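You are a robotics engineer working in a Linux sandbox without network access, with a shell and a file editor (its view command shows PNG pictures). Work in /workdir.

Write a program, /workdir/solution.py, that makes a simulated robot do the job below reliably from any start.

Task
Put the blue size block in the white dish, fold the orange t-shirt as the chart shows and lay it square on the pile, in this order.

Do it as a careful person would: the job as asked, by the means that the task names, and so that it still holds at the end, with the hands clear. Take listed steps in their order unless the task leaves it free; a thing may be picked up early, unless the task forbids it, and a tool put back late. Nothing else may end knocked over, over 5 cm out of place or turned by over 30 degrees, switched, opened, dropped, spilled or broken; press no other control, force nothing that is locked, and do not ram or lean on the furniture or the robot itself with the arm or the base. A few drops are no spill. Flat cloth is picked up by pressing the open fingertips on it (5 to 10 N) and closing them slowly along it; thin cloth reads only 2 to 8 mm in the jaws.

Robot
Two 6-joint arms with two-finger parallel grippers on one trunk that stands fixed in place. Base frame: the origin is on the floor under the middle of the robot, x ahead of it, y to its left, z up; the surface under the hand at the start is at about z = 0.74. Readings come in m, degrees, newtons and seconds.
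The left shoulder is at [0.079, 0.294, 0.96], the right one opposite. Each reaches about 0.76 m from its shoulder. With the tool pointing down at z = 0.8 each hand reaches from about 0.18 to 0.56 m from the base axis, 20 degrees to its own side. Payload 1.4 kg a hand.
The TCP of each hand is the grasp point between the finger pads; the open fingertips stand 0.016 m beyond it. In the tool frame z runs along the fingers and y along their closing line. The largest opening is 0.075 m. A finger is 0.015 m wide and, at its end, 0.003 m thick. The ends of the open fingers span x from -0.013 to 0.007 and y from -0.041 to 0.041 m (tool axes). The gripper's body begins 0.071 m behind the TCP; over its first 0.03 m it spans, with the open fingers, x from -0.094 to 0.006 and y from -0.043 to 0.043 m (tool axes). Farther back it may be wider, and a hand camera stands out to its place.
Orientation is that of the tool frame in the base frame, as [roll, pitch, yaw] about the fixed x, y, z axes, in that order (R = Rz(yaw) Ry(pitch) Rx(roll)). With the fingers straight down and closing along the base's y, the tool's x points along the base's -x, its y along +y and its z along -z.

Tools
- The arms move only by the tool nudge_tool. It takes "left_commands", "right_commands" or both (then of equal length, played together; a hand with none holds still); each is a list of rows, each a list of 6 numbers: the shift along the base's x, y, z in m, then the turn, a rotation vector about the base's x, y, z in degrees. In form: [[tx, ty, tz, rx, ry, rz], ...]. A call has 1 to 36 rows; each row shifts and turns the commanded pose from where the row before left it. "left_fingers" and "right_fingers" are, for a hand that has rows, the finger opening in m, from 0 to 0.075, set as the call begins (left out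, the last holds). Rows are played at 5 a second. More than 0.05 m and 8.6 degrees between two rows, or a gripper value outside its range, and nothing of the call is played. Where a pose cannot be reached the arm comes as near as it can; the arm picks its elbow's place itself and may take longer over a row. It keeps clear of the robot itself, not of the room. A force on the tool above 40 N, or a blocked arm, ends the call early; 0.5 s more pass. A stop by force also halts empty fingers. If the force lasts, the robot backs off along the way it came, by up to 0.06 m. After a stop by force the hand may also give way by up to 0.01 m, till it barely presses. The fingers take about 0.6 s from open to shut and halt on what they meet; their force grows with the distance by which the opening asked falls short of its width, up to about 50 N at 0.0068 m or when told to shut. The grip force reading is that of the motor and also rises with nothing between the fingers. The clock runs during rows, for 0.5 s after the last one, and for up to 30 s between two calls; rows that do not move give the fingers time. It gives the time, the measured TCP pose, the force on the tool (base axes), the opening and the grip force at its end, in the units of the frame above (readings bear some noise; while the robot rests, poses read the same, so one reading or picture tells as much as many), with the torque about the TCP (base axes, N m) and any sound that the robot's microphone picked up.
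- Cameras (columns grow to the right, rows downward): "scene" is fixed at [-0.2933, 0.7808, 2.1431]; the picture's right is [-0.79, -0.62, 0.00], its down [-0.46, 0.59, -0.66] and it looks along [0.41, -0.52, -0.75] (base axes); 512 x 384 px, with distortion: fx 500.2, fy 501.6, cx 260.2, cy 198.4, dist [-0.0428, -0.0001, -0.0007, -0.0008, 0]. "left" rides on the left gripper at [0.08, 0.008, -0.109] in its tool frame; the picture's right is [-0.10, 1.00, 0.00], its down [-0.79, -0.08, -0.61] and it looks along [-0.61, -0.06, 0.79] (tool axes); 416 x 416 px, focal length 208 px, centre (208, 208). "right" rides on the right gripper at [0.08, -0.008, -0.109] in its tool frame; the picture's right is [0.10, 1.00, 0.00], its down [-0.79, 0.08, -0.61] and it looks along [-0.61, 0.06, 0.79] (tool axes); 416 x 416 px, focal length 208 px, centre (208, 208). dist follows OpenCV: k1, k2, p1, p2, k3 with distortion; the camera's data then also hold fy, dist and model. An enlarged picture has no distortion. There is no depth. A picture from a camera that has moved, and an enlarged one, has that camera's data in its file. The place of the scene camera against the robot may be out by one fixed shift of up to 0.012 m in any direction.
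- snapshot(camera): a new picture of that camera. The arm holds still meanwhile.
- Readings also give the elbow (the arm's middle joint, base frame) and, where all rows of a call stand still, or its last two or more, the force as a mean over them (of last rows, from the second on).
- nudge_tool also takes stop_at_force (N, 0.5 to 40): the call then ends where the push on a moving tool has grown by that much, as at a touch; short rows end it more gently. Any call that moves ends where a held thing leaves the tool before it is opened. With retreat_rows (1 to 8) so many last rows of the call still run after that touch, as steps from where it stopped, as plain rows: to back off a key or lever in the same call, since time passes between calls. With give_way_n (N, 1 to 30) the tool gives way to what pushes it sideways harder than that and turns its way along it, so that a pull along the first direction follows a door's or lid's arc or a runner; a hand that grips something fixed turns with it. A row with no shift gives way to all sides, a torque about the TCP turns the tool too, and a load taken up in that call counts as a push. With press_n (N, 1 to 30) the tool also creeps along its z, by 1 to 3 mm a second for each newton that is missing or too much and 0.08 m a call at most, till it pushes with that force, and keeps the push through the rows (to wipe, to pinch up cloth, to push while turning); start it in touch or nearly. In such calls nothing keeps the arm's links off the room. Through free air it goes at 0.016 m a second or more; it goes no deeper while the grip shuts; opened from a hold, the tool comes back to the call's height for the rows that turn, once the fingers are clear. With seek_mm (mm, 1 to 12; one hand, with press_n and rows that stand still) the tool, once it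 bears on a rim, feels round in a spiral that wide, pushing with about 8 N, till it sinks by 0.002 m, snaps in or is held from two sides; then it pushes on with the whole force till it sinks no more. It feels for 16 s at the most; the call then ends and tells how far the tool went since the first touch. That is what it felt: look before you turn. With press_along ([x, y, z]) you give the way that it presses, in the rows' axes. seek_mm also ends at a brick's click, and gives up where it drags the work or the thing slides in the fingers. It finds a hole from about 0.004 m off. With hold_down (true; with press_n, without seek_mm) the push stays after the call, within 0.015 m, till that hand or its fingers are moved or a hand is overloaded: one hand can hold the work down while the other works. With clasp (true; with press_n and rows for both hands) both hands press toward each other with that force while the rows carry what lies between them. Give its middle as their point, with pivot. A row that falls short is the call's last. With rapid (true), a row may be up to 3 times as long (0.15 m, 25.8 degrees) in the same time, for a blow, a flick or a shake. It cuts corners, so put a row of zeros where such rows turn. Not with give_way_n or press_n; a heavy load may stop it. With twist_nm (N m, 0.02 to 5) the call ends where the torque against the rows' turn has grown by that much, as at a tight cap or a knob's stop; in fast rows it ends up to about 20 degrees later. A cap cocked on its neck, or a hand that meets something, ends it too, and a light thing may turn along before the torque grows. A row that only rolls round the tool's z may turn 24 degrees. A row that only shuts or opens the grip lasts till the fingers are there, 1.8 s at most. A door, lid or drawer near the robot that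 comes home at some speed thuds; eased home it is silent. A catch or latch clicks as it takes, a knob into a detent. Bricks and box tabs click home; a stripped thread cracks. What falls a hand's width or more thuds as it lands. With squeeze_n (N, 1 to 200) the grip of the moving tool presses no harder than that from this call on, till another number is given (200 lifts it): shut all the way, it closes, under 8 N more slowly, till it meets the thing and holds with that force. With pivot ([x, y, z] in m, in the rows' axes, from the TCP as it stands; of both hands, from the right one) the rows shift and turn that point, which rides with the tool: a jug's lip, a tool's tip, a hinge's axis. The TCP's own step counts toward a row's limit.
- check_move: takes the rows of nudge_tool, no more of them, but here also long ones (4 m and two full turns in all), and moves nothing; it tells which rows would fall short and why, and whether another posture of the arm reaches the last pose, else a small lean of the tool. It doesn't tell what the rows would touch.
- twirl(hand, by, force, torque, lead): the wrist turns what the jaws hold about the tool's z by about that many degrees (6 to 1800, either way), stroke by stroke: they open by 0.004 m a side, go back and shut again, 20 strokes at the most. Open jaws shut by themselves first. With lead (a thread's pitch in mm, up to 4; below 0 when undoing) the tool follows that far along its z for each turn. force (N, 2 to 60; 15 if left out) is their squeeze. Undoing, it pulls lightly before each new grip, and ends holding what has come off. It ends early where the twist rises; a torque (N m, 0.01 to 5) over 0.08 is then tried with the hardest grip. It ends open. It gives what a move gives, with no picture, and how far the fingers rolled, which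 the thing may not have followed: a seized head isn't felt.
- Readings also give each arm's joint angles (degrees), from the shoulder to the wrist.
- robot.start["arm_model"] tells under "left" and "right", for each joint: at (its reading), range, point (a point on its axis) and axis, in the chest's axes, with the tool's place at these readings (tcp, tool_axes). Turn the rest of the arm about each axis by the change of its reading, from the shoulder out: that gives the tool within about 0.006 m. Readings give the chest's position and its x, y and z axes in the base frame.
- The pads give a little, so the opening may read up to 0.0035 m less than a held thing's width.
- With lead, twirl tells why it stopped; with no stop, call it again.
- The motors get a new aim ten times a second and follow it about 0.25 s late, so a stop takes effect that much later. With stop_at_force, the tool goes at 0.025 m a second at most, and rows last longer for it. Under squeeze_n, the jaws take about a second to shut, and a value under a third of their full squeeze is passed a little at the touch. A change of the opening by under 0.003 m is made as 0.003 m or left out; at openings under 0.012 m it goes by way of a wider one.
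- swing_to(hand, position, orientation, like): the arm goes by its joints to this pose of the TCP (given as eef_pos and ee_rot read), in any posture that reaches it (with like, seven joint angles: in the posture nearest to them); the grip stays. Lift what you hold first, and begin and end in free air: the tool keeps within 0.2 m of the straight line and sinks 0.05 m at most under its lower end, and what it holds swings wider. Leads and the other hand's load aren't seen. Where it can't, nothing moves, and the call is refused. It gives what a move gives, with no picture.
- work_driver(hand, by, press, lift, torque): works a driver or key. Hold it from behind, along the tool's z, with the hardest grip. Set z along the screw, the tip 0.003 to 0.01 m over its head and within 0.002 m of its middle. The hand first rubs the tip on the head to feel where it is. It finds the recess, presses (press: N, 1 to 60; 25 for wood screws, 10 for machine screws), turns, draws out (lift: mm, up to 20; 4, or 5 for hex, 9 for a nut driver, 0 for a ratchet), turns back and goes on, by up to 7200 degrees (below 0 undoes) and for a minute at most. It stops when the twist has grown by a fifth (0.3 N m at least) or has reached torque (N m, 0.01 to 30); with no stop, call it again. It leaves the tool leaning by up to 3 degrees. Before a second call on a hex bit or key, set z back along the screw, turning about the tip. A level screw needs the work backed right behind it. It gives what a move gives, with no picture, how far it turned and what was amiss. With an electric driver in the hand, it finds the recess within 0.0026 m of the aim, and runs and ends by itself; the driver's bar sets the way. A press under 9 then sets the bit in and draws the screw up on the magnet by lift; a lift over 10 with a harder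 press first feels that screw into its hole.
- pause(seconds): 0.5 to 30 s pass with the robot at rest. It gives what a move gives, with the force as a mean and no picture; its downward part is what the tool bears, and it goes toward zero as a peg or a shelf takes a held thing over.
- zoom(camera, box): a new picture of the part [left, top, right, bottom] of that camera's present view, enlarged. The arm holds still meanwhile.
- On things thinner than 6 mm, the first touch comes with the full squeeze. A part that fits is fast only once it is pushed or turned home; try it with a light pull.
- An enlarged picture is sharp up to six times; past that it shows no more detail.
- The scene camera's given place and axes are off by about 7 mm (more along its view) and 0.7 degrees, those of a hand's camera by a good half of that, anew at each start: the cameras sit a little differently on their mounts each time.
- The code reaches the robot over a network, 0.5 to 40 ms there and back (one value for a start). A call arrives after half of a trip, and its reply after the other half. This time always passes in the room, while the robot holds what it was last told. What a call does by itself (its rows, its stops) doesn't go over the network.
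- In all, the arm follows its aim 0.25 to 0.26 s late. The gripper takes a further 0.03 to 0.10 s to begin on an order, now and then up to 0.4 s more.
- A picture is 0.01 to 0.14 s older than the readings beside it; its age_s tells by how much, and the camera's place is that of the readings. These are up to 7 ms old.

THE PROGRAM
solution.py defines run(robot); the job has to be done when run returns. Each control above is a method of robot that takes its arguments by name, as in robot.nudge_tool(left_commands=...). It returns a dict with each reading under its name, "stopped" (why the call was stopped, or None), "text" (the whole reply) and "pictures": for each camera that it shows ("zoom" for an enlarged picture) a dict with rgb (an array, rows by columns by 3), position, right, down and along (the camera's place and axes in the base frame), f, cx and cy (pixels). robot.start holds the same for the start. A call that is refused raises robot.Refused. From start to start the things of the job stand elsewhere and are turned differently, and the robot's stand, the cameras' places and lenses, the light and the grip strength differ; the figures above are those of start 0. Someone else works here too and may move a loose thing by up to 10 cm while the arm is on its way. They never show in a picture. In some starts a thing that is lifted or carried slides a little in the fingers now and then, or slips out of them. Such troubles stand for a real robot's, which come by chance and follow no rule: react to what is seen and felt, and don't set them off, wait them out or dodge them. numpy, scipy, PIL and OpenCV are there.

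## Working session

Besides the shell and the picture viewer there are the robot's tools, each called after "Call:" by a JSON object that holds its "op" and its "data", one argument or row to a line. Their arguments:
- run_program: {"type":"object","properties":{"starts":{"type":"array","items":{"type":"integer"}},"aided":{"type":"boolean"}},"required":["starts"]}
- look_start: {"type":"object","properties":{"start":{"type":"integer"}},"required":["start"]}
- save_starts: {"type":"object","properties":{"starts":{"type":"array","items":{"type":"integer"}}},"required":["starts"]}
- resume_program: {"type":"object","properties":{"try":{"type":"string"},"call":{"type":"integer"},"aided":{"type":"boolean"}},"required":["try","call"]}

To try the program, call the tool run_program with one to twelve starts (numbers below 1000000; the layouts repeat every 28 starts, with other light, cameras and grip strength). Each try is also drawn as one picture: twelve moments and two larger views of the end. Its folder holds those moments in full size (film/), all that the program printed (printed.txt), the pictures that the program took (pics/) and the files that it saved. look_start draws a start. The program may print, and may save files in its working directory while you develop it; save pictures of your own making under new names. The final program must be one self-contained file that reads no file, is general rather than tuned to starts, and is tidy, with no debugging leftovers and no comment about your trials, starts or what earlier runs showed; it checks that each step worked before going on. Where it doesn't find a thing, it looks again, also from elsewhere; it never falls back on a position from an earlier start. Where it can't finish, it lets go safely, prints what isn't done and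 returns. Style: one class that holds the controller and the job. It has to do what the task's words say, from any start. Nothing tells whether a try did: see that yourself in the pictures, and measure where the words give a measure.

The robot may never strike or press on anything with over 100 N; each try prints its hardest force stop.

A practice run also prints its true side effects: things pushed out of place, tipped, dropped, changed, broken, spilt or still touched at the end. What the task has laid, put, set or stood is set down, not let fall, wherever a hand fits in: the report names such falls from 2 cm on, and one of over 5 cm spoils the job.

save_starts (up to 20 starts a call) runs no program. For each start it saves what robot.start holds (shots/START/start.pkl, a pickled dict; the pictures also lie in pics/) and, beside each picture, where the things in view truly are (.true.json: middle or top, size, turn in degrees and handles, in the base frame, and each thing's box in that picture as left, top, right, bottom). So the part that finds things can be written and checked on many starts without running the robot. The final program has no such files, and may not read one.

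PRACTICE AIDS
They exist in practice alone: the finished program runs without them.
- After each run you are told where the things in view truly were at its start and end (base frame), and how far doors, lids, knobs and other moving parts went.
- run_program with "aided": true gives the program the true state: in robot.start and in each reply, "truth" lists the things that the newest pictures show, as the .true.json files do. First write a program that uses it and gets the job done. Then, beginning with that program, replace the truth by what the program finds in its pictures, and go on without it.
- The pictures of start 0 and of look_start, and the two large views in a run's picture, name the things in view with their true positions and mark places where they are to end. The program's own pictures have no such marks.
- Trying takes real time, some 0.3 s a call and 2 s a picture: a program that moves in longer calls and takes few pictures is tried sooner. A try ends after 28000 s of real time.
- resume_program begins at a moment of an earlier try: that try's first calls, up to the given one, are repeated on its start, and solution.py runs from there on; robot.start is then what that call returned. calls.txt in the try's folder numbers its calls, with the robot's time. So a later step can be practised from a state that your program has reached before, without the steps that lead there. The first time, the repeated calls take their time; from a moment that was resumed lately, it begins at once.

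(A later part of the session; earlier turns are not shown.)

```bash
cd /workdir && wc -l src/*.py && cat src/d_job.py
```

```text
  256 src/a_geom.py
  119 src/b_see.py
  176 src/b_things.py
  254 src/c_ctrl.py
  151 src/d_job.py
  255 src/e_cloth.py
 1211 total

    def overview(self, x, y):
        """The cells that the shirt covers, seen from three places around (x, y)."""
        pictures = []
        for dx, dy in ((-0.19, -0.05), (0.0, 0.0), (-0.1, 0.14)):
            self.move(({"left": (at((x + dx, y + dy), 0.29), pointing(0)), "right": PARKED["right"]}, 0.25),
                      fingers={hand: WIDE for hand in HANDS if self.opening[hand] != WIDE}, rest=1)
            pictures.append(self.snap("left"))
        return find_cloth(pictures, self.pile)

    def search(self, name, finder, pictures):
        """What a finder finds in these pictures or, failing that, in new ones from all around."""
        found = finder(pictures)
        for shift in (0.0, 0.03):
            if found is None:
                found = finder(self.survey(shift))
        if found is None:
            raise Trouble(f"the {name} was not found")
        return found

    def track(self, name, finder, look, last):
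        """Where a thing is now: looks at where it was last seen, till two sightings agree."""
        for _ in range(4):
            seen = self.search(name, finder, look(last))
            if np.linalg.norm(seen.origin - last.origin) < 0.02:
                return seen
            last = seen
        raise Trouble(f"the {name} was not seen twice in one place")

    def keep_off(self, name, thing, size):
        """Keep the wrists clear of a thing, and the shirt's hem to the left of it."""
        self.obstacles[name] = (at(thing.origin, 0), thing.yaw, size * [0.5, 0.5, 1] + [0.005, 0.007, 0])
        self.hem_y = max(rectangle(thing.origin, thing.yaw, *size[:2])[:, 1].max() + 0.07, self.hem_y)

    def find_pile_in(self, pictures):
        self.pile = self.search("pile", find_pile, pictures)
        self.keep_off("pile", self.pile, PILE)

    def take_stock(self):
        """Learn the arms' errors, and find the table's edge and the pile. Returns the pictures."""
        pictures = self.survey()
        if not self.calibrate(pictures):
            pictures += self.survey(0.03)
            if not self.calibrate(pictures):
                raise Trouble("the cameras could not be calibrated")
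        pictures = [self.corrected(picture) for picture in pictures]
        self.edge = self.search("table's edge", find_table_edge, pictures)
        self.find_pile_in(pictures)
        return pictures

    # ------------------------------------------------------------ the block

    def lift_off(self, hands, opening, sweep=None, height=0.09):
        """Open the fingers, brush them out of the cloth by a sweep for each hand, and rise."""
        ends = {hand: self.aim[hand][0] + np.r_[(sweep or {}).get(hand, (0, 0)), 0] for hand in hands}
        legs = [({hand: (np.maximum(ends[hand] + rise * UP, [NEAREST, -1, 0]), self.aim[hand][1]) for hand in hands}, speed)
                for rise, speed in ((0, 0.1), (height, 0.25))]
        self.move(*legs, fingers=dict.fromkeys(hands, opening), wait=1)

    @staticmethod
    def lean_for(hand, place):
        """How far a hand leans outward to look at a place."""
        return np.interp(np.linalg.norm(place - shoulder(hand)[:2]), (0.3, 0.6), (5, 35))

    def look_around(self, thing):
        """Two pictures of a thing from the right hand."""
        return [self.look_at("right", at(thing.origin, thing.height + 0.02), outward("right", thing.origin) + aside,
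                             self.lean_for("right", thing.origin), 0.27) for aside in (20, -20)]

    def pick_block(self, block, lean):
        """Take the block by its ends. Returns the tool's axes in the block's own frame, or None."""
        def over(height):
            return {"right": (at(block.origin, block.height + height), pointing(block.yaw, lean))}

        self.move((over(0.09), 0.25), (over(0.04), 0.12), (over(0.007), 0.05), rest=1)
        self.move(fingers={"right": 0.0})
        if abs(self.gap("right") - BLOCK[1]) > 0.008:
            self.lift_off(["right"], WIDE)
            return None
        held = turn(np.radians(-block.yaw) * UP) @ self.true_pose("right")[1]
        self.move((over(0.08), 0.15))
        return held

    def put_block(self, dish, held):
        """Set the held block down in the middle of the dish."""
        def over(height):
            return {"right": (at(dish.origin, height), turn(np.radians(dish.yaw) * UP) @ held)}

        self.move((over(0.1), 0.2), (over(0.045), 0.12), rest=1)
        self.move((over(0.008), 0.03), rest=1)
        self.move((over(0.11), 0.15), fingers={"right": WIDE}, wait=3)

    def block_in(self, pictures):
        return find_block(pictures, self.pile)

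    def move_block(self, pictures):
        self.park("left")
        dish, block = self.search("dish", find_dish, pictures), self.search("block", self.block_in, pictures)
        for _ in range(5):
            block = self.track("block", self.block_in, self.look_around, block)
            there = self.level_tools(right=(at(dish.origin, 0.01), pointing(dish.yaw)))["right"]
            held = self.pick_block(block, min(np.degrees(np.arccos(-there[2, 2])), 35))
            if held is None:
                continue
            dish = self.track("dish", find_dish, self.look_around, dish)
            if self.gap("right") > BLOCK[0] / 2:
                self.put_block(dish, held)
            else:
                self.lift_off(["right"], WIDE, height=0.02)
            pictures = self.look_around(dish)
            dish, block = self.search("dish", find_dish, pictures), self.search("block", self.block_in, pictures)
            if block.height < PILE[2] and (np.abs(dish.uv(block.origin)) < (DISH - BLOCK)[1::-1] / 2).all():
                self.keep_off("dish", dish, DISH)
                return
        raise Trouble("the block is not in the dish")

    # ------------------------------------------------------------ handling cloth

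    def press(self, spots, opening, depths):
        """Set the fingertips on the cloth at {hand: (place, axes)}, aimed these depths under where they touch."""
        tools = self.level_tools(**{hand: (at(xy, 0), axes) for hand, (xy, axes) in spots.items()})

        def over(height):
            return {hand: (at(spots[hand][0], height), tools[hand]) for hand in spots}

        self.move((over(0.07), 0.25), (over(0.022), 0.15), (over(-0.007), 0.03), fingers=dict.fromkeys(spots, opening))
        pressed = {hand: (np.r_[spots[hand][0], self.true_pose(hand)[0][2] - depths[hand]], tools[hand]) for hand in spots}
        if min(depths.values()) < 0.005:
            self.move((over(0.015), 0.1), (pressed, 0.03))
        return pressed

    def pinch(self, spots, opening, depth):
        """Press the open fingertips on the cloth and close them. Returns the tools' axes."""
        pressed = self.press(spots, opening, dict.fromkeys(spots, depth))
        if self.move((pressed, 0.05), fingers=dict.fromkeys(spots, 0.0), rest=2):
            self.move(fingers=dict.fromkeys(spots, 0.0), rest=2)
        return {hand: axes for hand, (_, axes) in pressed.items()}

    def wipe(self, hand, held, start, end):
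        """Stroke the shirt with one hand between two (u, v), while the other holds it down at a third."""
        other = HANDS[hand == "left"]
        held, start, end = np.maximum(self.shirt.place([held, start, end]), [self.edge + 0.02, self.hem_y - 0.04])
        axes = self.level_tools(**{hand: (at(end, 0), pointing(outward(hand, start)))})[hand]
        pressed = self.press({hand: (start, axes), other: (held, pointing(outward(other, held)))}, 0.02, {hand: 0.003, other: 0.022})
        place, axes = pressed[hand]
        self.move(({hand: (np.r_[end, place[2]], axes)}, 0.08), ({hand: (at(end, 0.03), axes)}, 0.1))
        self.lift_off(HANDS, 0.02)

    def holds(self, *hands):
        return all(self.gap(hand) > 0.0012 for hand in hands)
```

```bash
cd /workdir && cat src/e_cloth.py
```

```text
    def carry(self, *legs, rest=0):
        """A move of hands that hold cloth, and must still hold it afterwards."""
        stopped = self.move(*legs, rest=rest)
        if not self.holds(*[hand for hand in HANDS if self.opening[hand] == 0]):
            raise Trouble("the shirt slipped out of the fingers")
        if stopped:
            raise Trouble(f"a move with the shirt was stopped: {stopped}")

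    def take(self, find_spots, opening, depth=0.007, thickness=(0.0012, 0.02)):
        """Pinch the cloth at the spots that a look finds, till each hand holds this much of it. Returns the tools' axes."""
        for attempt in range(5):
            spots = find_spots()
            tools = self.pinch(spots, opening, depth)
            gaps = [self.gap(hand) for hand in spots]
            least, most = thickness if attempt < 2 else (0.0012, thickness[1] + 0.0003)
            if least < min(gaps) and max(gaps) < most:
                return tools
            self.lift_off(spots, opening)
            opening += 0.003 if max(gaps) < most else -0.003
        raise Trouble("the shirt could not be pinched")

    # ------------------------------------------------------------ spreading

    def cuff_in(self, pictures):
        return find_cuff(find_cloth(pictures, self.pile))

    def sleeve_spot(self):
        def look(cuff):
            return [self.look_at("left", at((max(cuff.origin[0], 0.2), cuff.origin[1]), 0), cuff.yaw, -10, 0.3)]

        self.cuff = self.track("sleeve", self.cuff_in, look, self.cuff)
        return {"left": (self.cuff.place([-0.026, 0.03]), pointing(self.cuff.yaw))}

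    def hem_spot(self):
        """The corner of the shirt that trails farthest from the left hand."""
        sleeve = self.aim["left"][0][:2]
        for dy in (-0.45, -0.35):
            cloth = find_cloth(self.look_around(Frame(sleeve + [-0.05, dy], 0)), self.pile)
            if cloth.any():
                tip = find_tip(cloth, -92).origin
                return {"right": (tip + 0.009 * unit(sleeve - tip), pointing(bearing(sleeve - tip)))}
        raise Trouble("the shirt's hem was not found")

    def shake_out(self):
        """Hang the shirt from a sleeve, draw it out on the table, and take the hem corner that trails."""
        self.park("right")
        self.take(self.sleeve_spot, 0.035)
        x, y = max(0.38, self.edge + 0.14), self.hem_y - 0.1

        def left(dy, height):
            return {"left": (at((x, y + dy), height), pointing(0))}, 0.25

        self.carry(({"left": (at(self.aim["left"][0], 0.135), pointing(0))}, 0.25), left(0.1, 0.535), left(0, 0.595), rest=2)
        self.carry(left(0.07, 0.535), left(0.19, 0.5), left(0.3, 0.45), left(0.44, 0.35), left(0.66, 0.185))
        self.take(self.hem_spot, 0.048, thickness=(0.0022, 0.02))

    def lay_out(self):
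        """Hang the shirt between the sleeve and the hem corner, and lay it down doubled along that diagonal."""
        def both(place, yaw, span, height):
            return {"right": (at(place, height), pointing(50)),
                    "left": (at(place + span * heading(yaw), height), pointing(yaw - 70))}

        end = np.array([np.interp(self.edge, (0.17, 0.27), (0.34, 0.395)),
                        self.hem_y + np.interp(self.hem_y, (0.07, 0.13), (0.055, 0.015))])
        start = np.array([max(end[0] - 0.14, 0.2), end[1] + 0.15])
        self.carry((both(np.array([0.33, end[1] + 0.02]), 88, 0.42, 0.265), 0.25),
                   (both(np.array([0.28, end[1] + 0.04]), 88, 0.545, 0.4), 0.2))
        span = np.linalg.norm(self.true_pose("left")[0] - self.true_pose("right")[0]) - 0.005
        self.carry((both(start, 88, span, 0.4), 0.2), (both(start, 88, span, 0.335), 0.15), rest=1)
        self.carry(*[(both(start + share * (end - start), 88 - 40 * share, span, height), 0.25)
                     for share, height in ((0.2, 0.285), (0.5, 0.205), (0.8, 0.095), (1, 0.02))])
        self.lift_off(["left"], WIDE, height=0.12)

    def flap_spot(self):
        guess = Frame(self.aim["right"][0][:2] + [-0.013, 0.315], 0)
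        corner = find_flap_corner(self.look(left=(at(guess.origin + [0.01, 0], 0.13), pointing(0))), guess)
        return {"left": (corner.place([0.016, 0.019]), pointing(-42))}

    def open_flap(self):
        """Take the hem corner that lies folded over the diagonal, turn it over, and draw the shirt flat by both corners."""
        near, near_tool = self.aim["right"]
        tools = dict(self.take(self.flap_spot, 0.028, depth=0.003, thickness=(0.0012, 0.00355)), right=near_tool)
        x = min(0.49, self.edge + 0.29)
        self.shirt = Frame((x, self.hem_y - 0.015), bearing([near[0] + 0.14 - x, 0.4]))
        corners = {"left": self.shirt.place([0.132, 0.043]), "right": self.shirt.place([-0.148, 0.022])}
        starts = {hand: self.aim[hand][0][:2] for hand in HANDS}

        def both(share, height, drawn):
            goals = {"left": corners["left"] + [0, 0.05 * (1 - drawn)], "right": corners["right"]}
            shares = {"left": share, "right": drawn}
            return {hand: (at(starts[hand] + shares[hand] * (goals[hand] - starts[hand]), height if hand == "left" else 0.015),
                           tools[hand]) for hand in HANDS}, 0.15

        self.carry(both(0.08, 0.06, 0), both(0.45, 0.11, 0), both(0.8, 0.07, 0), both(1, 0.03, 0.2), both(1, 0.014, 1))
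        self.lift_off(HANDS, 0.04, dict.fromkeys(HANDS, -0.03 * self.shirt.axes[1]), height=0.12)

    def look_at_shirt(self, middle):
        """The cells that the shirt covers; its middle is expected at this (u, v)."""
        for shift in (0.0, 0.08):
            cloth = self.overview(*self.shirt.place(middle) + shift)
            if area(cloth) > 0.03:
                return cloth
        raise Trouble("the shirt was not seen where it was laid")

    def smooth(self):
        """Stroke out the pleat along the diagonal, and the hem corner that was held."""
        self.shirt = fit_pattern(WORK_PLACE.outline(self.look_at_shirt([0, 0.24]))[::2], self.shirt)
        self.wipe("left", (0.0, 0.04), (-0.06, 0.19), (-0.18, 0.36))
        self.wipe("right", (0.0, 0.21), (-0.09, 0.08), (-0.19, -0.03))

    def spread(self):
        """Spread the shirt face down, with its hem toward the pile."""
        self.shake_out()
        self.lay_out()
        self.open_flap()
        self.smooth()

    # ------------------------------------------------------------ folding

    def take_side(self, side):
        """Pinch hem corner and sleeve tip on the near (-1) or far (1) side. Returns their (u, v) and the tools' axes."""
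        tips = {}

        def find_spots():
            cloth = self.look_at_shirt([0.01 + 0.02 * side, 0.24])
            outline = WORK_PLACE.outline(cloth)[::2]
            self.shirt = fit_pattern(outline[self.shirt.uv(outline)[:, 0] > (-0.06 if side > 0 else -1)], self.shirt)
            uv = self.shirt.uv(WORK_PLACE.places[cloth])
            hem, sleeve = uv[uv[:, 1] < 0.1], uv[uv[:, 1] > 0.2]
            if min(len(hem), len(sleeve)) == 0:
                raise Trouble("the shirt does not lie spread")
            tips.update(right=hem[(hem @ [side, -0.7]).argmax()], left=sleeve[(sleeve @ [side, 0.2]).argmax()])
            if side > 0:
                spots = {"right": self.shirt.place(tips["right"] + [-0.008, 0.01]),
                         "left": self.shirt.place(tips["left"] + [-0.011, -0.007])}
                return {hand: (spots[hand], pointing(outward(hand, spots[hand]), 25)) for hand in HANDS}
            tips["left"][0] += max(max(self.edge + 0.016, NEAREST - 0.015) - self.shirt.place(tips["left"])[0], 0)
            spots = {"right": self.shirt.place(tips["right"] + [0.013, 0.014]), "left": self.shirt.place(tips["left"] + [0.015, 0])}
            return {hand: (spots[hand], pointing(self.shirt.yaw - 90 - 90 * SIDE[hand])) for hand in HANDS}

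        return tips, self.take(find_spots, 0.054 if side > 0 else 0.044)

    def turn_side_over(self, side, lands, tools):
        """Swing the held side over, to these (u, v), and let go."""
        starts = {hand: self.shirt.uv(self.aim[hand][0]) for hand in HANDS}

        def swung(hand, share):
            way = lands[hand] - starts[hand]
            height = 0.002 + 0.012 * share + 0.35 * abs(way[0]) * np.sin(np.pi * share)
            lean = 35 * share if hand == "left" and side < 0 else 0
            return (at(self.shirt.place(starts[hand] + way * (1 - np.cos(np.pi * share)) / 2), height),
                    leaning(self.shirt.yaw + 90, lean) @ tools[hand])

        self.carry(*[({hand: swung(hand, share) for hand in HANDS}, 0.2) for share in np.arange(1, 7) / 6])
        self.lift_off(HANDS, 0.03, {"right": -side * 0.025 * self.shirt.axes[0]})

    def fold_near_side(self):
        """Draw the shirt within reach of both hands by its near side, and fold that in."""
        tips, tools = self.take_side(-1)
        hem_u, hem_v = np.clip(tips["right"], (-0.175, -0.01), (-0.14, 0.05)) + [0.028, 0.014]
        sleeve_u, sleeve_v = np.clip(tips["left"], (-0.26, 0.33), (-0.19, 0.38)) + [0.016, 0]
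        self.shirt = Frame((0.415 - 0.13 * self.hem_y, self.hem_y - 0.015), 86 - 10 * self.hem_y)
        grips = {"right": (hem_u, hem_v), "left": (sleeve_u, sleeve_v)}
        self.carry(({hand: (at(self.aim[hand][0], 0.014), tools[hand]) for hand in HANDS}, 0.1),
                   ({hand: (at(self.shirt.place(grips[hand]), 0.014), tools[hand]) for hand in HANDS}, 0.15))
        self.turn_side_over(-1, {"right": (-0.16 - hem_u, hem_v), "left": (-0.228 - sleeve_u, sleeve_v - 0.008)}, tools)

    def fold_far_side(self):
        """Fold the far side in, so far that the shirt gets as wide as the pile, and a little narrower at the hem."""
        self.wipe("right", (0.02, 0.2), (0.085, 0.075), (0.19, -0.03))
        tips, tools = self.take_side(1)
        self.turn_side_over(1, {"right": (min(0.215 - tips["right"][0], tips["right"][0] - 0.08), tips["right"][1] + 0.025),
                                "left": (0.278 - tips["left"][0], tips["left"][1] - 0.007)}, tools)

    def corner_spot(self, hand, axes):
        """Where a hand pinches its corner of the folded shirt's lower end."""
        side = SIDE[hand]
        place = self.shirt.place([0.055 * side, 0.035])
        picture = self.look_at(hand, at(place, 0), -20 if hand == "left" else 40, self.lean_for(hand, place) - 8, 0.28)
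        u, v = self.shirt.uv(WORK_PLACE.places[find_cloth([picture], self.pile, 0.008)]).T
        across = np.clip(np.median(extent(side * u, v, [0.03, 0.04, 0.05])[1]) - 0.022, 0.045, 0.085)
        end = np.clip(np.median(extent(v, side * u, across + np.array([-0.006, 0, 0.006]))[0]), -0.03, 0.03)
        return {hand: (self.shirt.place([side * across, end + 0.015]), axes)}

    def take_end(self, middle, left_yaw, tilt, thickness):
        """Take the folded shirt by the corners of its lower end. Returns its length, the hands' (u, v) and axes."""
        self.shirt, width, length = fit_band(WORK_PLACE.places[self.look_at_shirt([0.01, middle])], self.shirt.yaw)
        yaw = self.shirt.yaw
        axes = {"left": leaning(yaw, tilt) @ pointing(yaw - 90 + left_yaw), "right": leaning(yaw, tilt) @ pointing(yaw - 88, 15)}
        tools = self.take(lambda: self.corner_spot("left", axes["left"]), 0.048, 0.009, (thickness, 0.02))
        self.carry(({"left": (at(self.aim["left"][0], 0.016), leaning(yaw, -50) @ tools["left"])}, 0.1))
        tools.update(self.take(lambda: self.corner_spot("right", axes["right"]), 0.048, 0.009, (thickness, 0.02)))
        tools = {"left": leaning(yaw, -33) @ tools["left"], "right": leaning(yaw, 15) @ tools["right"]}
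        return length, {hand: self.shirt.uv(self.aim[hand][0])[0] + 0.002 * SIDE[hand] for hand in HANDS}, tools

    def fold_in_half(self):
        """Lift the hem, draw the shirt toward the pile by it, and lay it up to the collar."""
        length, across, tools = self.take_end(0.24, -5, 4, 0.003)
        strip = self.shirt

        def both(v, height):
            return {hand: (at(strip.place([across[hand], v]), height), tools[hand]) for hand in HANDS}, 0.15

        crease = max(self.hem_y - 0.035, 0.0) - strip.origin[1]
        self.carry(both(0.01, 0.08), both(0.02, 0.18), both(crease - 0.085, 0.225), rest=1)
        crease = self.collar_of(strip, crease + 0.244) - 0.244
        way = length - 0.289
        self.carry(both(crease - 0.01, 0.19), both(crease + 0.45 * way, 0.145), both(crease + 0.8 * way, 0.075),
                   both(crease + way, 0.028))
        self.lift_off(HANDS, 0.02, dict.fromkeys(HANDS, 0.05 * strip.axes[1]))
        self.shirt = Frame(strip.place([0, crease]), strip.yaw)

    def collar_of(self, strip, expected):
        """How far along the strip its collar ends: as the right hand sees it, unless the hanging part hides it."""
        u, v = strip.uv(WORK_PLACE.places[find_cloth([self.snap("right")], self.pile, 0.008)]).T
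        seen = v[np.abs(u) < 0.08].max(initial=-1)
        return seen if abs(seen - expected) < 0.025 else expected

    def look_at_pile(self):
        return [self.look(right=(at(self.pile.origin + shift, 0.29), pointing(yaw)), left=PARKED["left"])[0]
                for shift, yaw in (((0.0, 0.0), 0), ((-0.1, 0.08), 0), ((-0.06, -0.08), 15))]

    def stack(self):
        """Lift the folded shirt by its crease, turn it, and lay it face up on the pile, collar first."""
        self.find_pile_in(self.look_at_pile())
        length, across, tools = self.take_end(0.16, -15, 9, 0.0038)
        packet, goal = self.shirt, Frame(self.pile.place([-0.005, 0.012 - length / 2]), self.pile.yaw)
        last = {"left": pointing(goal.yaw + 50), "right": pointing(goal.yaw + 80, 25)}

        def both(v, height):
            return {hand: (at(packet.place([across[hand], v]), height), tools[hand]) for hand in HANDS}, 0.15

        def turned(share):
            middle = packet.origin * (1 - share) + goal.place([0, 0.29]) * share
            line = heading((packet.yaw - 90) * (1 - share) + (goal.yaw + 90) * share)
            return {hand: (at(middle + across[hand] * line, 0.29), self.between((middle, tools[hand]), (middle, last[hand]), share)[1])
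                    for hand in HANDS}, 0.15

        def over_pile(v, height):
            return {hand: (at(goal.place([-across[hand], v]), height), last[hand]) for hand in HANDS}, 0.1

        self.carry(both(0.02, 0.085), both(0.025, 0.185), both(0.0, 0.29))
        self.carry(*[turned(share) for share in (0.25, 0.5, 0.75, 1)], rest=3)
        self.carry(over_pile(0.275, 0.24), over_pile(0.21, 0.2), over_pile(0.155, 0.155), over_pile(0.1, 0.1),
                   over_pile(0.053, 0.066))
        self.lift_off(HANDS, 0.02, dict.fromkeys(HANDS, -0.04 * goal.axes[1]))

    def work(self):
        pictures = self.take_stock()
        self.move_block(pictures)
        self.cuff = self.search("sleeve", self.cuff_in, pictures)
        for step in (self.spread, self.fold_near_side, self.fold_far_side, self.fold_in_half, self.stack):
            step()
        self.look_at_pile()
```

```bash
cd /workdir && cat src/c_ctrl.py && cat dev/e20.py && cat mk.sh
```

```text
SHORT = "out of reach"
PARKED = {"left": (at((0.32, 0.4), 0.27), pointing(0)), "right": (at((0.25, -0.28), 0.245), pointing(30))}


class Trouble(Exception):
    """A step did not work."""


class ShirtFolder:
    """The controller of both arms, and the job."""

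    def __init__(self, robot):
        self.robot = robot
        self.reading = robot.start
        # For each arm: the offsets of its six joints, and the shift and turn of its camera's mount.
        self.errors = {hand: np.zeros(12) for hand in HANDS}
        self.shifts = {hand: np.zeros(3) for hand in HANDS}
        self.opening = {hand: WIDE for hand in HANDS}
        self.obstacles = {"table": TABLE_TOP}
        self.apart = APART
        self.hem_y = 0.0                # where the hem is to lie: the shirt is folded to the left of that
        self.take_up_readings()

    # ------------------------------------------------------------ read poses and true poses

    def read_pose(self, hand):
        angles = self.reading[hand + "_ee_rot"]
        return (np.array(self.reading[hand + "_eef_pos"], float),
                Rotation.from_euler("xyz", angles, degrees=True).as_matrix())

    def joints(self, hand):
        return np.radians(self.reading[hand + "_joint angles"])[[0, 1, 3, 4, 5, 6]]

    def gap(self, hand):
        return self.reading[hand + "_finger_gap"]

    @staticmethod
    def home_shift(hand, errors):
        return forward_kinematics(hand, HOME)[0] - forward_kinematics(hand, HOME + errors[:6])[0]

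    def true_pose(self, hand):
        """Where the middle between the fingertips truly is, and the tool's axes."""
        place, axes = forward_kinematics(hand, self.joints(hand) + self.errors[hand][:6])
        return place + self.shifts[hand] + TIP * axes[:, 2], axes

    def take_up_readings(self):
        self.commanded = {hand: self.read_pose(hand) for hand in HANDS}
        self.aim = {hand: self.true_pose(hand) for hand in HANDS}
        self.give = np.zeros(12)

    def corrected(self, picture, errors=None):
        """The picture, with its camera where the arm's errors truly put it."""
        hand, q, given = picture["hand"], picture["joints"], picture["given"]
        errors = self.errors[hand] if errors is None else errors
        read_place, read_axes = forward_kinematics(hand, q)
        place, axes = forward_kinematics(hand, q + errors[:6])
        mount = read_axes.T @ (np.asarray(given["position"]) - read_place) + errors[6:9]
        right, down, along = (axes @ turn(errors[9:]) @ read_axes.T @ camera_axes(given).T).T
        return dict(picture, position=place + self.home_shift(hand, errors) + axes @ mount,
                    right=right, down=down, along=along)

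    # ------------------------------------------------------------ moving

    def postures(self, aims, ways):
        """For a stack of ways for the tools to give way: their axes, the joint readings and the room that is lacking."""
        tools, joints, balls, room = {}, {}, [], []
        for hand, way in zip(HANDS, np.moveaxis(ways, 1, 0)):
            place, axes = aims[hand]
            yaw, tilt, lean = (turn(way[:, [k]] * axis) for k, axis in enumerate(np.eye(3)[[2, 0, 1]]))
            tools[hand] = axes = yaw @ axes @ tilt @ lean
            q, reach = inverse_kinematics(hand, place + way[:, 3:] - TIP * axes[..., 2] - self.shifts[hand], axes)
            joints[hand] = q - self.errors[hand][:6]
            truly, as_read = ball_centres(hand, np.stack([q, joints[hand]]))
            truly = truly + self.shifts[hand]
            balls.append(np.stack([truly, as_read], axis=1))
            room += [reach, 0.17 * (joints[hand] - JOINT_RANGE[:, 0]), 0.17 * (JOINT_RANGE[:, 1] - joints[hand])]
            room += [box_distance(as_read[:, FORE], *box) - RADII[FORE] for box in TRUNK]
            room += [box_distance(truly[:, WRISTS], *box) - RADII[WRISTS] for box in self.obstacles.values()]
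        left, right = balls
        squares = (left ** 2).sum(-1)[..., None] + (right ** 2).sum(-1)[:, :, None] - 2 * left @ right.swapaxes(2, 3)
        room.append((np.sqrt(squares) - RADII - RADII[:, None]).min(axis=(1, 2)) + ROOM - self.apart)
        return tools, joints, np.maximum(ROOM - np.concatenate(room, axis=1), 0)

    def give_way(self, aims, ease, start):
        """How the tools best turn aside to reach their places and keep clear; with their axes and joint readings."""
        known = {}

        def costs(give):
            if give.tobytes() not in known:
                probes = give + 1e-4 * np.eye(13, 12, -1)
                known[give.tobytes()] = np.c_[probes, self.postures(aims, probes.reshape(-1, 2, 6) * ease)[2] / 0.003]
            return known[give.tobytes()]

        give = np.zeros(12)
        tools, joints, lacking = self.postures(aims, give.reshape(1, 2, 6))
        if lacking.any():
            give = least_squares(lambda x: costs(x)[0], start, lambda x: (costs(x)[1:] - costs(x)[0]).T / 1e-4,
                                 method="lm", x_scale=np.ones(12), ftol=3e-3, max_nfev=25).x
            tools, joints, _ = self.postures(aims, give.reshape(1, 2, 6) * ease)
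        return give, {hand: tools[hand][0] for hand in HANDS}, {hand: joints[hand][0] for hand in HANDS}

    def level_tools(self, **poses):
        """The axes nearest to those of the poses that the hands can take there with their fingertips as level."""
        tools = self.give_way({**self.aim, **poses}, LEVEL, np.zeros(12))[1]
        return {hand: tools[hand] for hand in poses}

    def commands_for(self, aims):
        self.give, _, joints = self.give_way(aims, FREELY, self.give)
        return {hand: forward_kinematics(hand, joints[hand]) for hand in HANDS}

    @staticmethod
    def between(start, end, share):
        swing = Rotation.from_matrix(end[1] @ start[1].T).as_rotvec()
        return start[0] + share * (end[0] - start[0]), turn(share * swing) @ start[1]

    @staticmethod
    def step(start, end):
        return np.r_[end[0] - start[0], Rotation.from_matrix(end[1] @ start[1].T).as_rotvec(degrees=True)]

    def plan(self, legs):
        """The commanded poses, row by row, for legs of the form ({hand: (place, axes)}, speed); and where each leg ends."""
        poses, ends = [dict(self.commanded)], []

        def rows_needed(starts, goals, shift):
            steps = np.array([self.step(starts[hand], goals[hand]) for hand in HANDS]).reshape(2, 2, 3)
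            return max(1, int(np.ceil((np.linalg.norm(steps, axis=2) / [shift, ROW_TURN]).max() - 1e-6)))

        def part_way(starts, goals, share):
            return {hand: self.between(starts[hand], goals[hand], share) for hand in HANDS}

        for goals, speed in legs:
            starts = dict(self.aim)
            self.aim.update({hand: (np.array(place, float), axes) for hand, (place, axes) in goals.items()})
            count = rows_needed(starts, self.aim, min(speed / 5, ROW_SHIFT))
            for k in range(1, count + 1):
                last, pose = poses[-1], self.commands_for(part_way(starts, self.aim, k / count))
                parts = rows_needed(last, pose, ROW_SHIFT)
                poses += [part_way(last, pose, j / parts) for j in range(1, parts + 1)]
            ends.append(len(poses) - 1)
        return poses, ends

    def play(self, poses, fingers):
        """Take the tools through these poses. Returns why that was stopped, or None."""
        self.opening.update(fingers)
        for first in range(0, len(poses) - 1, 36):
            part = poses[first:first + 37]
            call = {hand + "_commands": [np.round(self.step(a[hand], b[hand]), 6).tolist()
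                                         for a, b in zip(part, part[1:])] for hand in HANDS}
            if first == 0:
                call.update({hand + "_fingers": float(width) for hand, width in fingers.items()})
            self.reading = self.robot.nudge_tool(**call)
            self.commanded = dict(part[-1])
            if self.reading["stopped"] or SHORT in self.reading["text"]:
                self.take_up_readings()
                return self.reading["stopped"] or SHORT
        return None

    def move(self, *legs, fingers=None, wait=0, rest=0):
        """Play legs, with still rows before (wait) and after (rest); the fingers move as the call begins.

        Where a row falls short, or a force is read in free air, the rest is planned anew with the arms farther apart.
        Returns why it ended early, or None."""
        legs = legs or [({}, 0.1)]
        for more in (0.0, 0.012, 0.024):
            self.apart = APART + more
            poses, ends = self.plan(legs)
            stopped = self.play(poses[:1] * wait + poses + poses[-1:] * rest, fingers or {})
            aloft = min(place[2] for place, _ in self.aim.values()) > TABLE + 0.06
            if not (stopped == SHORT or stopped and aloft and "force" in stopped):
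                break
            row = np.argmin([sum(np.linalg.norm(pose[hand][0] - self.commanded[hand][0]) for hand in HANDS) for pose in poses])
            legs, fingers, wait = legs[np.searchsorted(ends, row):], None, 0
        self.apart = APART
        return stopped

    # ------------------------------------------------------------ looking

    def snap(self, hand):
        """A picture from a hand's camera, once its arm has come to rest."""
        if np.abs(inverse_kinematics(hand, *self.commanded[hand])[0] - self.joints(hand)).max() > np.radians(1):
            self.move(rest=2)
        given = self.robot.snapshot(camera=hand)["pictures"][hand]
        other = HANDS[hand == "left"]
        other_arm = ball_centres(other, self.joints(other) + self.errors[other][:6]) + self.shifts[other]
        return self.corrected(dict(given, hand=hand, joints=self.joints(hand), given=given, other_arm=other_arm))

    def look(self, **poses):
        """Take the hands to these poses, and a picture with each; empty fingers open out of the view."""
        self.move((poses, 0.25), fingers={hand: WIDE for hand in poses if 0 < self.opening[hand] < WIDE}, rest=1)
        return [self.snap(hand) for hand in poses]

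    def look_at(self, hand, place, yaw, lean, distance):
        """A picture with this place in the middle of what the fingers leave free."""
        axes = pointing(yaw, lean)
        return self.look(**{hand: (place - axes @ (CAMERA + distance * unit([-0.17, 0, 1])), axes)})[0]

    def park(self, *hands):
        self.move(({hand: PARKED[hand] for hand in hands}, 0.25))

    def survey(self, shift=0.0):
        """Pictures of the whole work place, from postures that differ in every joint."""
        stations = [  # x, y, height and yaw of the left hand, then of the right
            ((0.25, 0.20, 0.28, 0), (0.25, -0.20, 0.28, 0)),
            ((0.27, 0.35, 0.36, 0), (0.25, -0.28, 0.36, 15)),
            ((0.42, 0.28, 0.27, -25), (0.42, -0.25, 0.26, 10)),
            ((0.38, 0.38, 0.26, -75), (0.40, -0.15, 0.22, -30)),
            ((0.30, 0.12, 0.28, -60), (0.33, -0.30, 0.24, 60)),
            ((0.36, 0.10, 0.24, 15), (0.25, -0.22, 0.20, 25)),
            ((0.48, 0.30, 0.20, 0), (0.33, -0.08, 0.26, 75)),
            ((0.30, 0.45, 0.28, -10), (0.28, -0.02, 0.30, 35))]
        pictures = []
        for station in stations:
            pictures += self.look(**{hand: (at((x + shift, y), height - TIP), pointing(yaw))
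                                     for hand, (x, y, height, yaw) in zip(HANDS, station)})
        return pictures

    def calibrate(self, pictures):
        """Find the arms' errors that make the lines of sight to the same spots meet."""
        marks = [landmarks(picture) for picture in pictures]
        index, lines = [[], []], [[], []]
        for i in range(len(pictures)):
            for j in range(i):
                for k, (n, chosen) in enumerate(zip((i, j), pair_landmarks(marks[i], marks[j]))):
                    index[k] += [n] * len(chosen)
                    lines[k] += list(sight_lines(pictures[n], marks[n][0][chosen]))
        if len(index[0]) < 60:
            return False
        index, lines = np.array(index), np.array(lines)
        spread = np.tile(np.r_[np.radians([0.6, 0.6, 0.6, 3, 2.5, 2.5]), [0.003] * 3, np.radians([0.3] * 3)], 2)

        def misses(x):
            errors = dict(zip(HANDS, (x * spread).reshape(2, 12)))
            cameras = [self.corrected(picture, errors[picture["hand"]]) for picture in pictures]
            origin = np.array([camera["position"] for camera in cameras])
            a, b = np.einsum("kni,knij->knj", lines, np.array([camera_axes(c) for c in cameras])[index])
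            base = origin[index[1]] - origin[index[0]]
            scale = np.sqrt((np.cross(a, base) ** 2).sum(1) + (np.cross(b, base) ** 2).sum(1))
            return pictures[0]["f"] * (np.cross(a, b) * base).sum(1) / scale

        x = np.zeros(24)
        for tolerance in (8, 3, 1):
            def residuals(x):
                miss = misses(x) / tolerance
                return np.r_[0.5 * np.sign(miss) * np.sqrt(np.log1p(miss ** 2)), x]
            x = least_squares(residuals, x, max_nfev=10).x
        if np.median(np.abs(misses(x))) > 1.5:
            return False
        self.errors = dict(zip(HANDS, (x * spread).reshape(2, 12)))
        self.shifts = {hand: self.home_shift(hand, self.errors[hand]) for hand in HANDS}
        self.aim = {hand: self.true_pose(hand) for hand in HANDS}
        return True

class Exp(Com):
    def old(s): return s.number() in (0,4,18,7,2,10) and OLD(s)
    def hem_spot(s):
        if not s.old(): return super().hem_spot()
        s.tag='tip';cloth=find_cloth(s.look_around(Frame((s.aim["left"][0][0]-0.05,s.hem_y+0.04),0)),s.pile);tip=find_tip(cloth,-95);s.tag='shake'
        return {"right":(tip.place([0,0.01]),pointing(np.clip(tip.yaw,50,100)))}
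    def carry(s,*legs,**k):
        if s.tag=='shake' and len(legs)==5 and s.old():
            x,y=max(0.38,s.edge+0.14),s.hem_y-0.1
            legs=[({"left":(at((x,y+dy),h),pointing(0))},0.25) for dy,h in((0.1,0.515),(0.22,0.465),(0.36,0.365),(0.575,0.185))]
        super().carry(*legs,**k)
    def open_flap(s):
        s.tag='laid';s.look(left=(at(s.aim['right'][0][:2]+[0.05,0.33],0.29),pointing(0)))
        s.tell();s.tag='spread';super().open_flap()
    def wipe(s,hand,*a):
        old=s.tag
        if old=='one': s.tag='pre';s.look_at_shirt([0.03,0.24])
        s.tag='wipe';super().wipe(hand,*a)
        if hand=='left': s.tag='w1';s.look_at_shirt([0,0.24])
        s.tag=old
    def lift_off(s,*a,**k):
        if s.tag=='packet' and len(a)>2: s.tag='lay';s.zoom(at(s.pile.origin,0.06),0.17);s.tag='packet'
        super().lift_off(*a,**k)
    def go(s):
        s.work();s.tag='end';s.move(({'right':(at((0.22,-0.3),0.36),pointing(0)),'left':(at((0.3,0.45),0.2),pointing(30))},0.25));s.zoom(at(s.pile.origin,0.05),0.15);s.tell()
def OLD(s):
    c=np.round(s.robot.start['pictures']['scene']['position'],3).tolist() if 'pictures' in s.robot.start and 'scene' in s.robot.start['pictures'] else None
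    return c in SCENES
SCENES=[[-0.293, 0.781, 2.143], [0.248, 0.589, 1.356], [0.176, 0.628, 1.428], [0.235, 0.536, 1.411], [0.351, 0.597, 1.48], [-0.368, 0.73, 2.104]]
#!/bin/sh
# mk.sh [experiment]
cd /workdir
if [ -n "$1" ]; then cat src/[a-y]*.py dev/dev.py dev/common.py dev/$1.py > solution.py; else cat src/*.py > solution.py; fi
python3 -m py_compile solution.py
```

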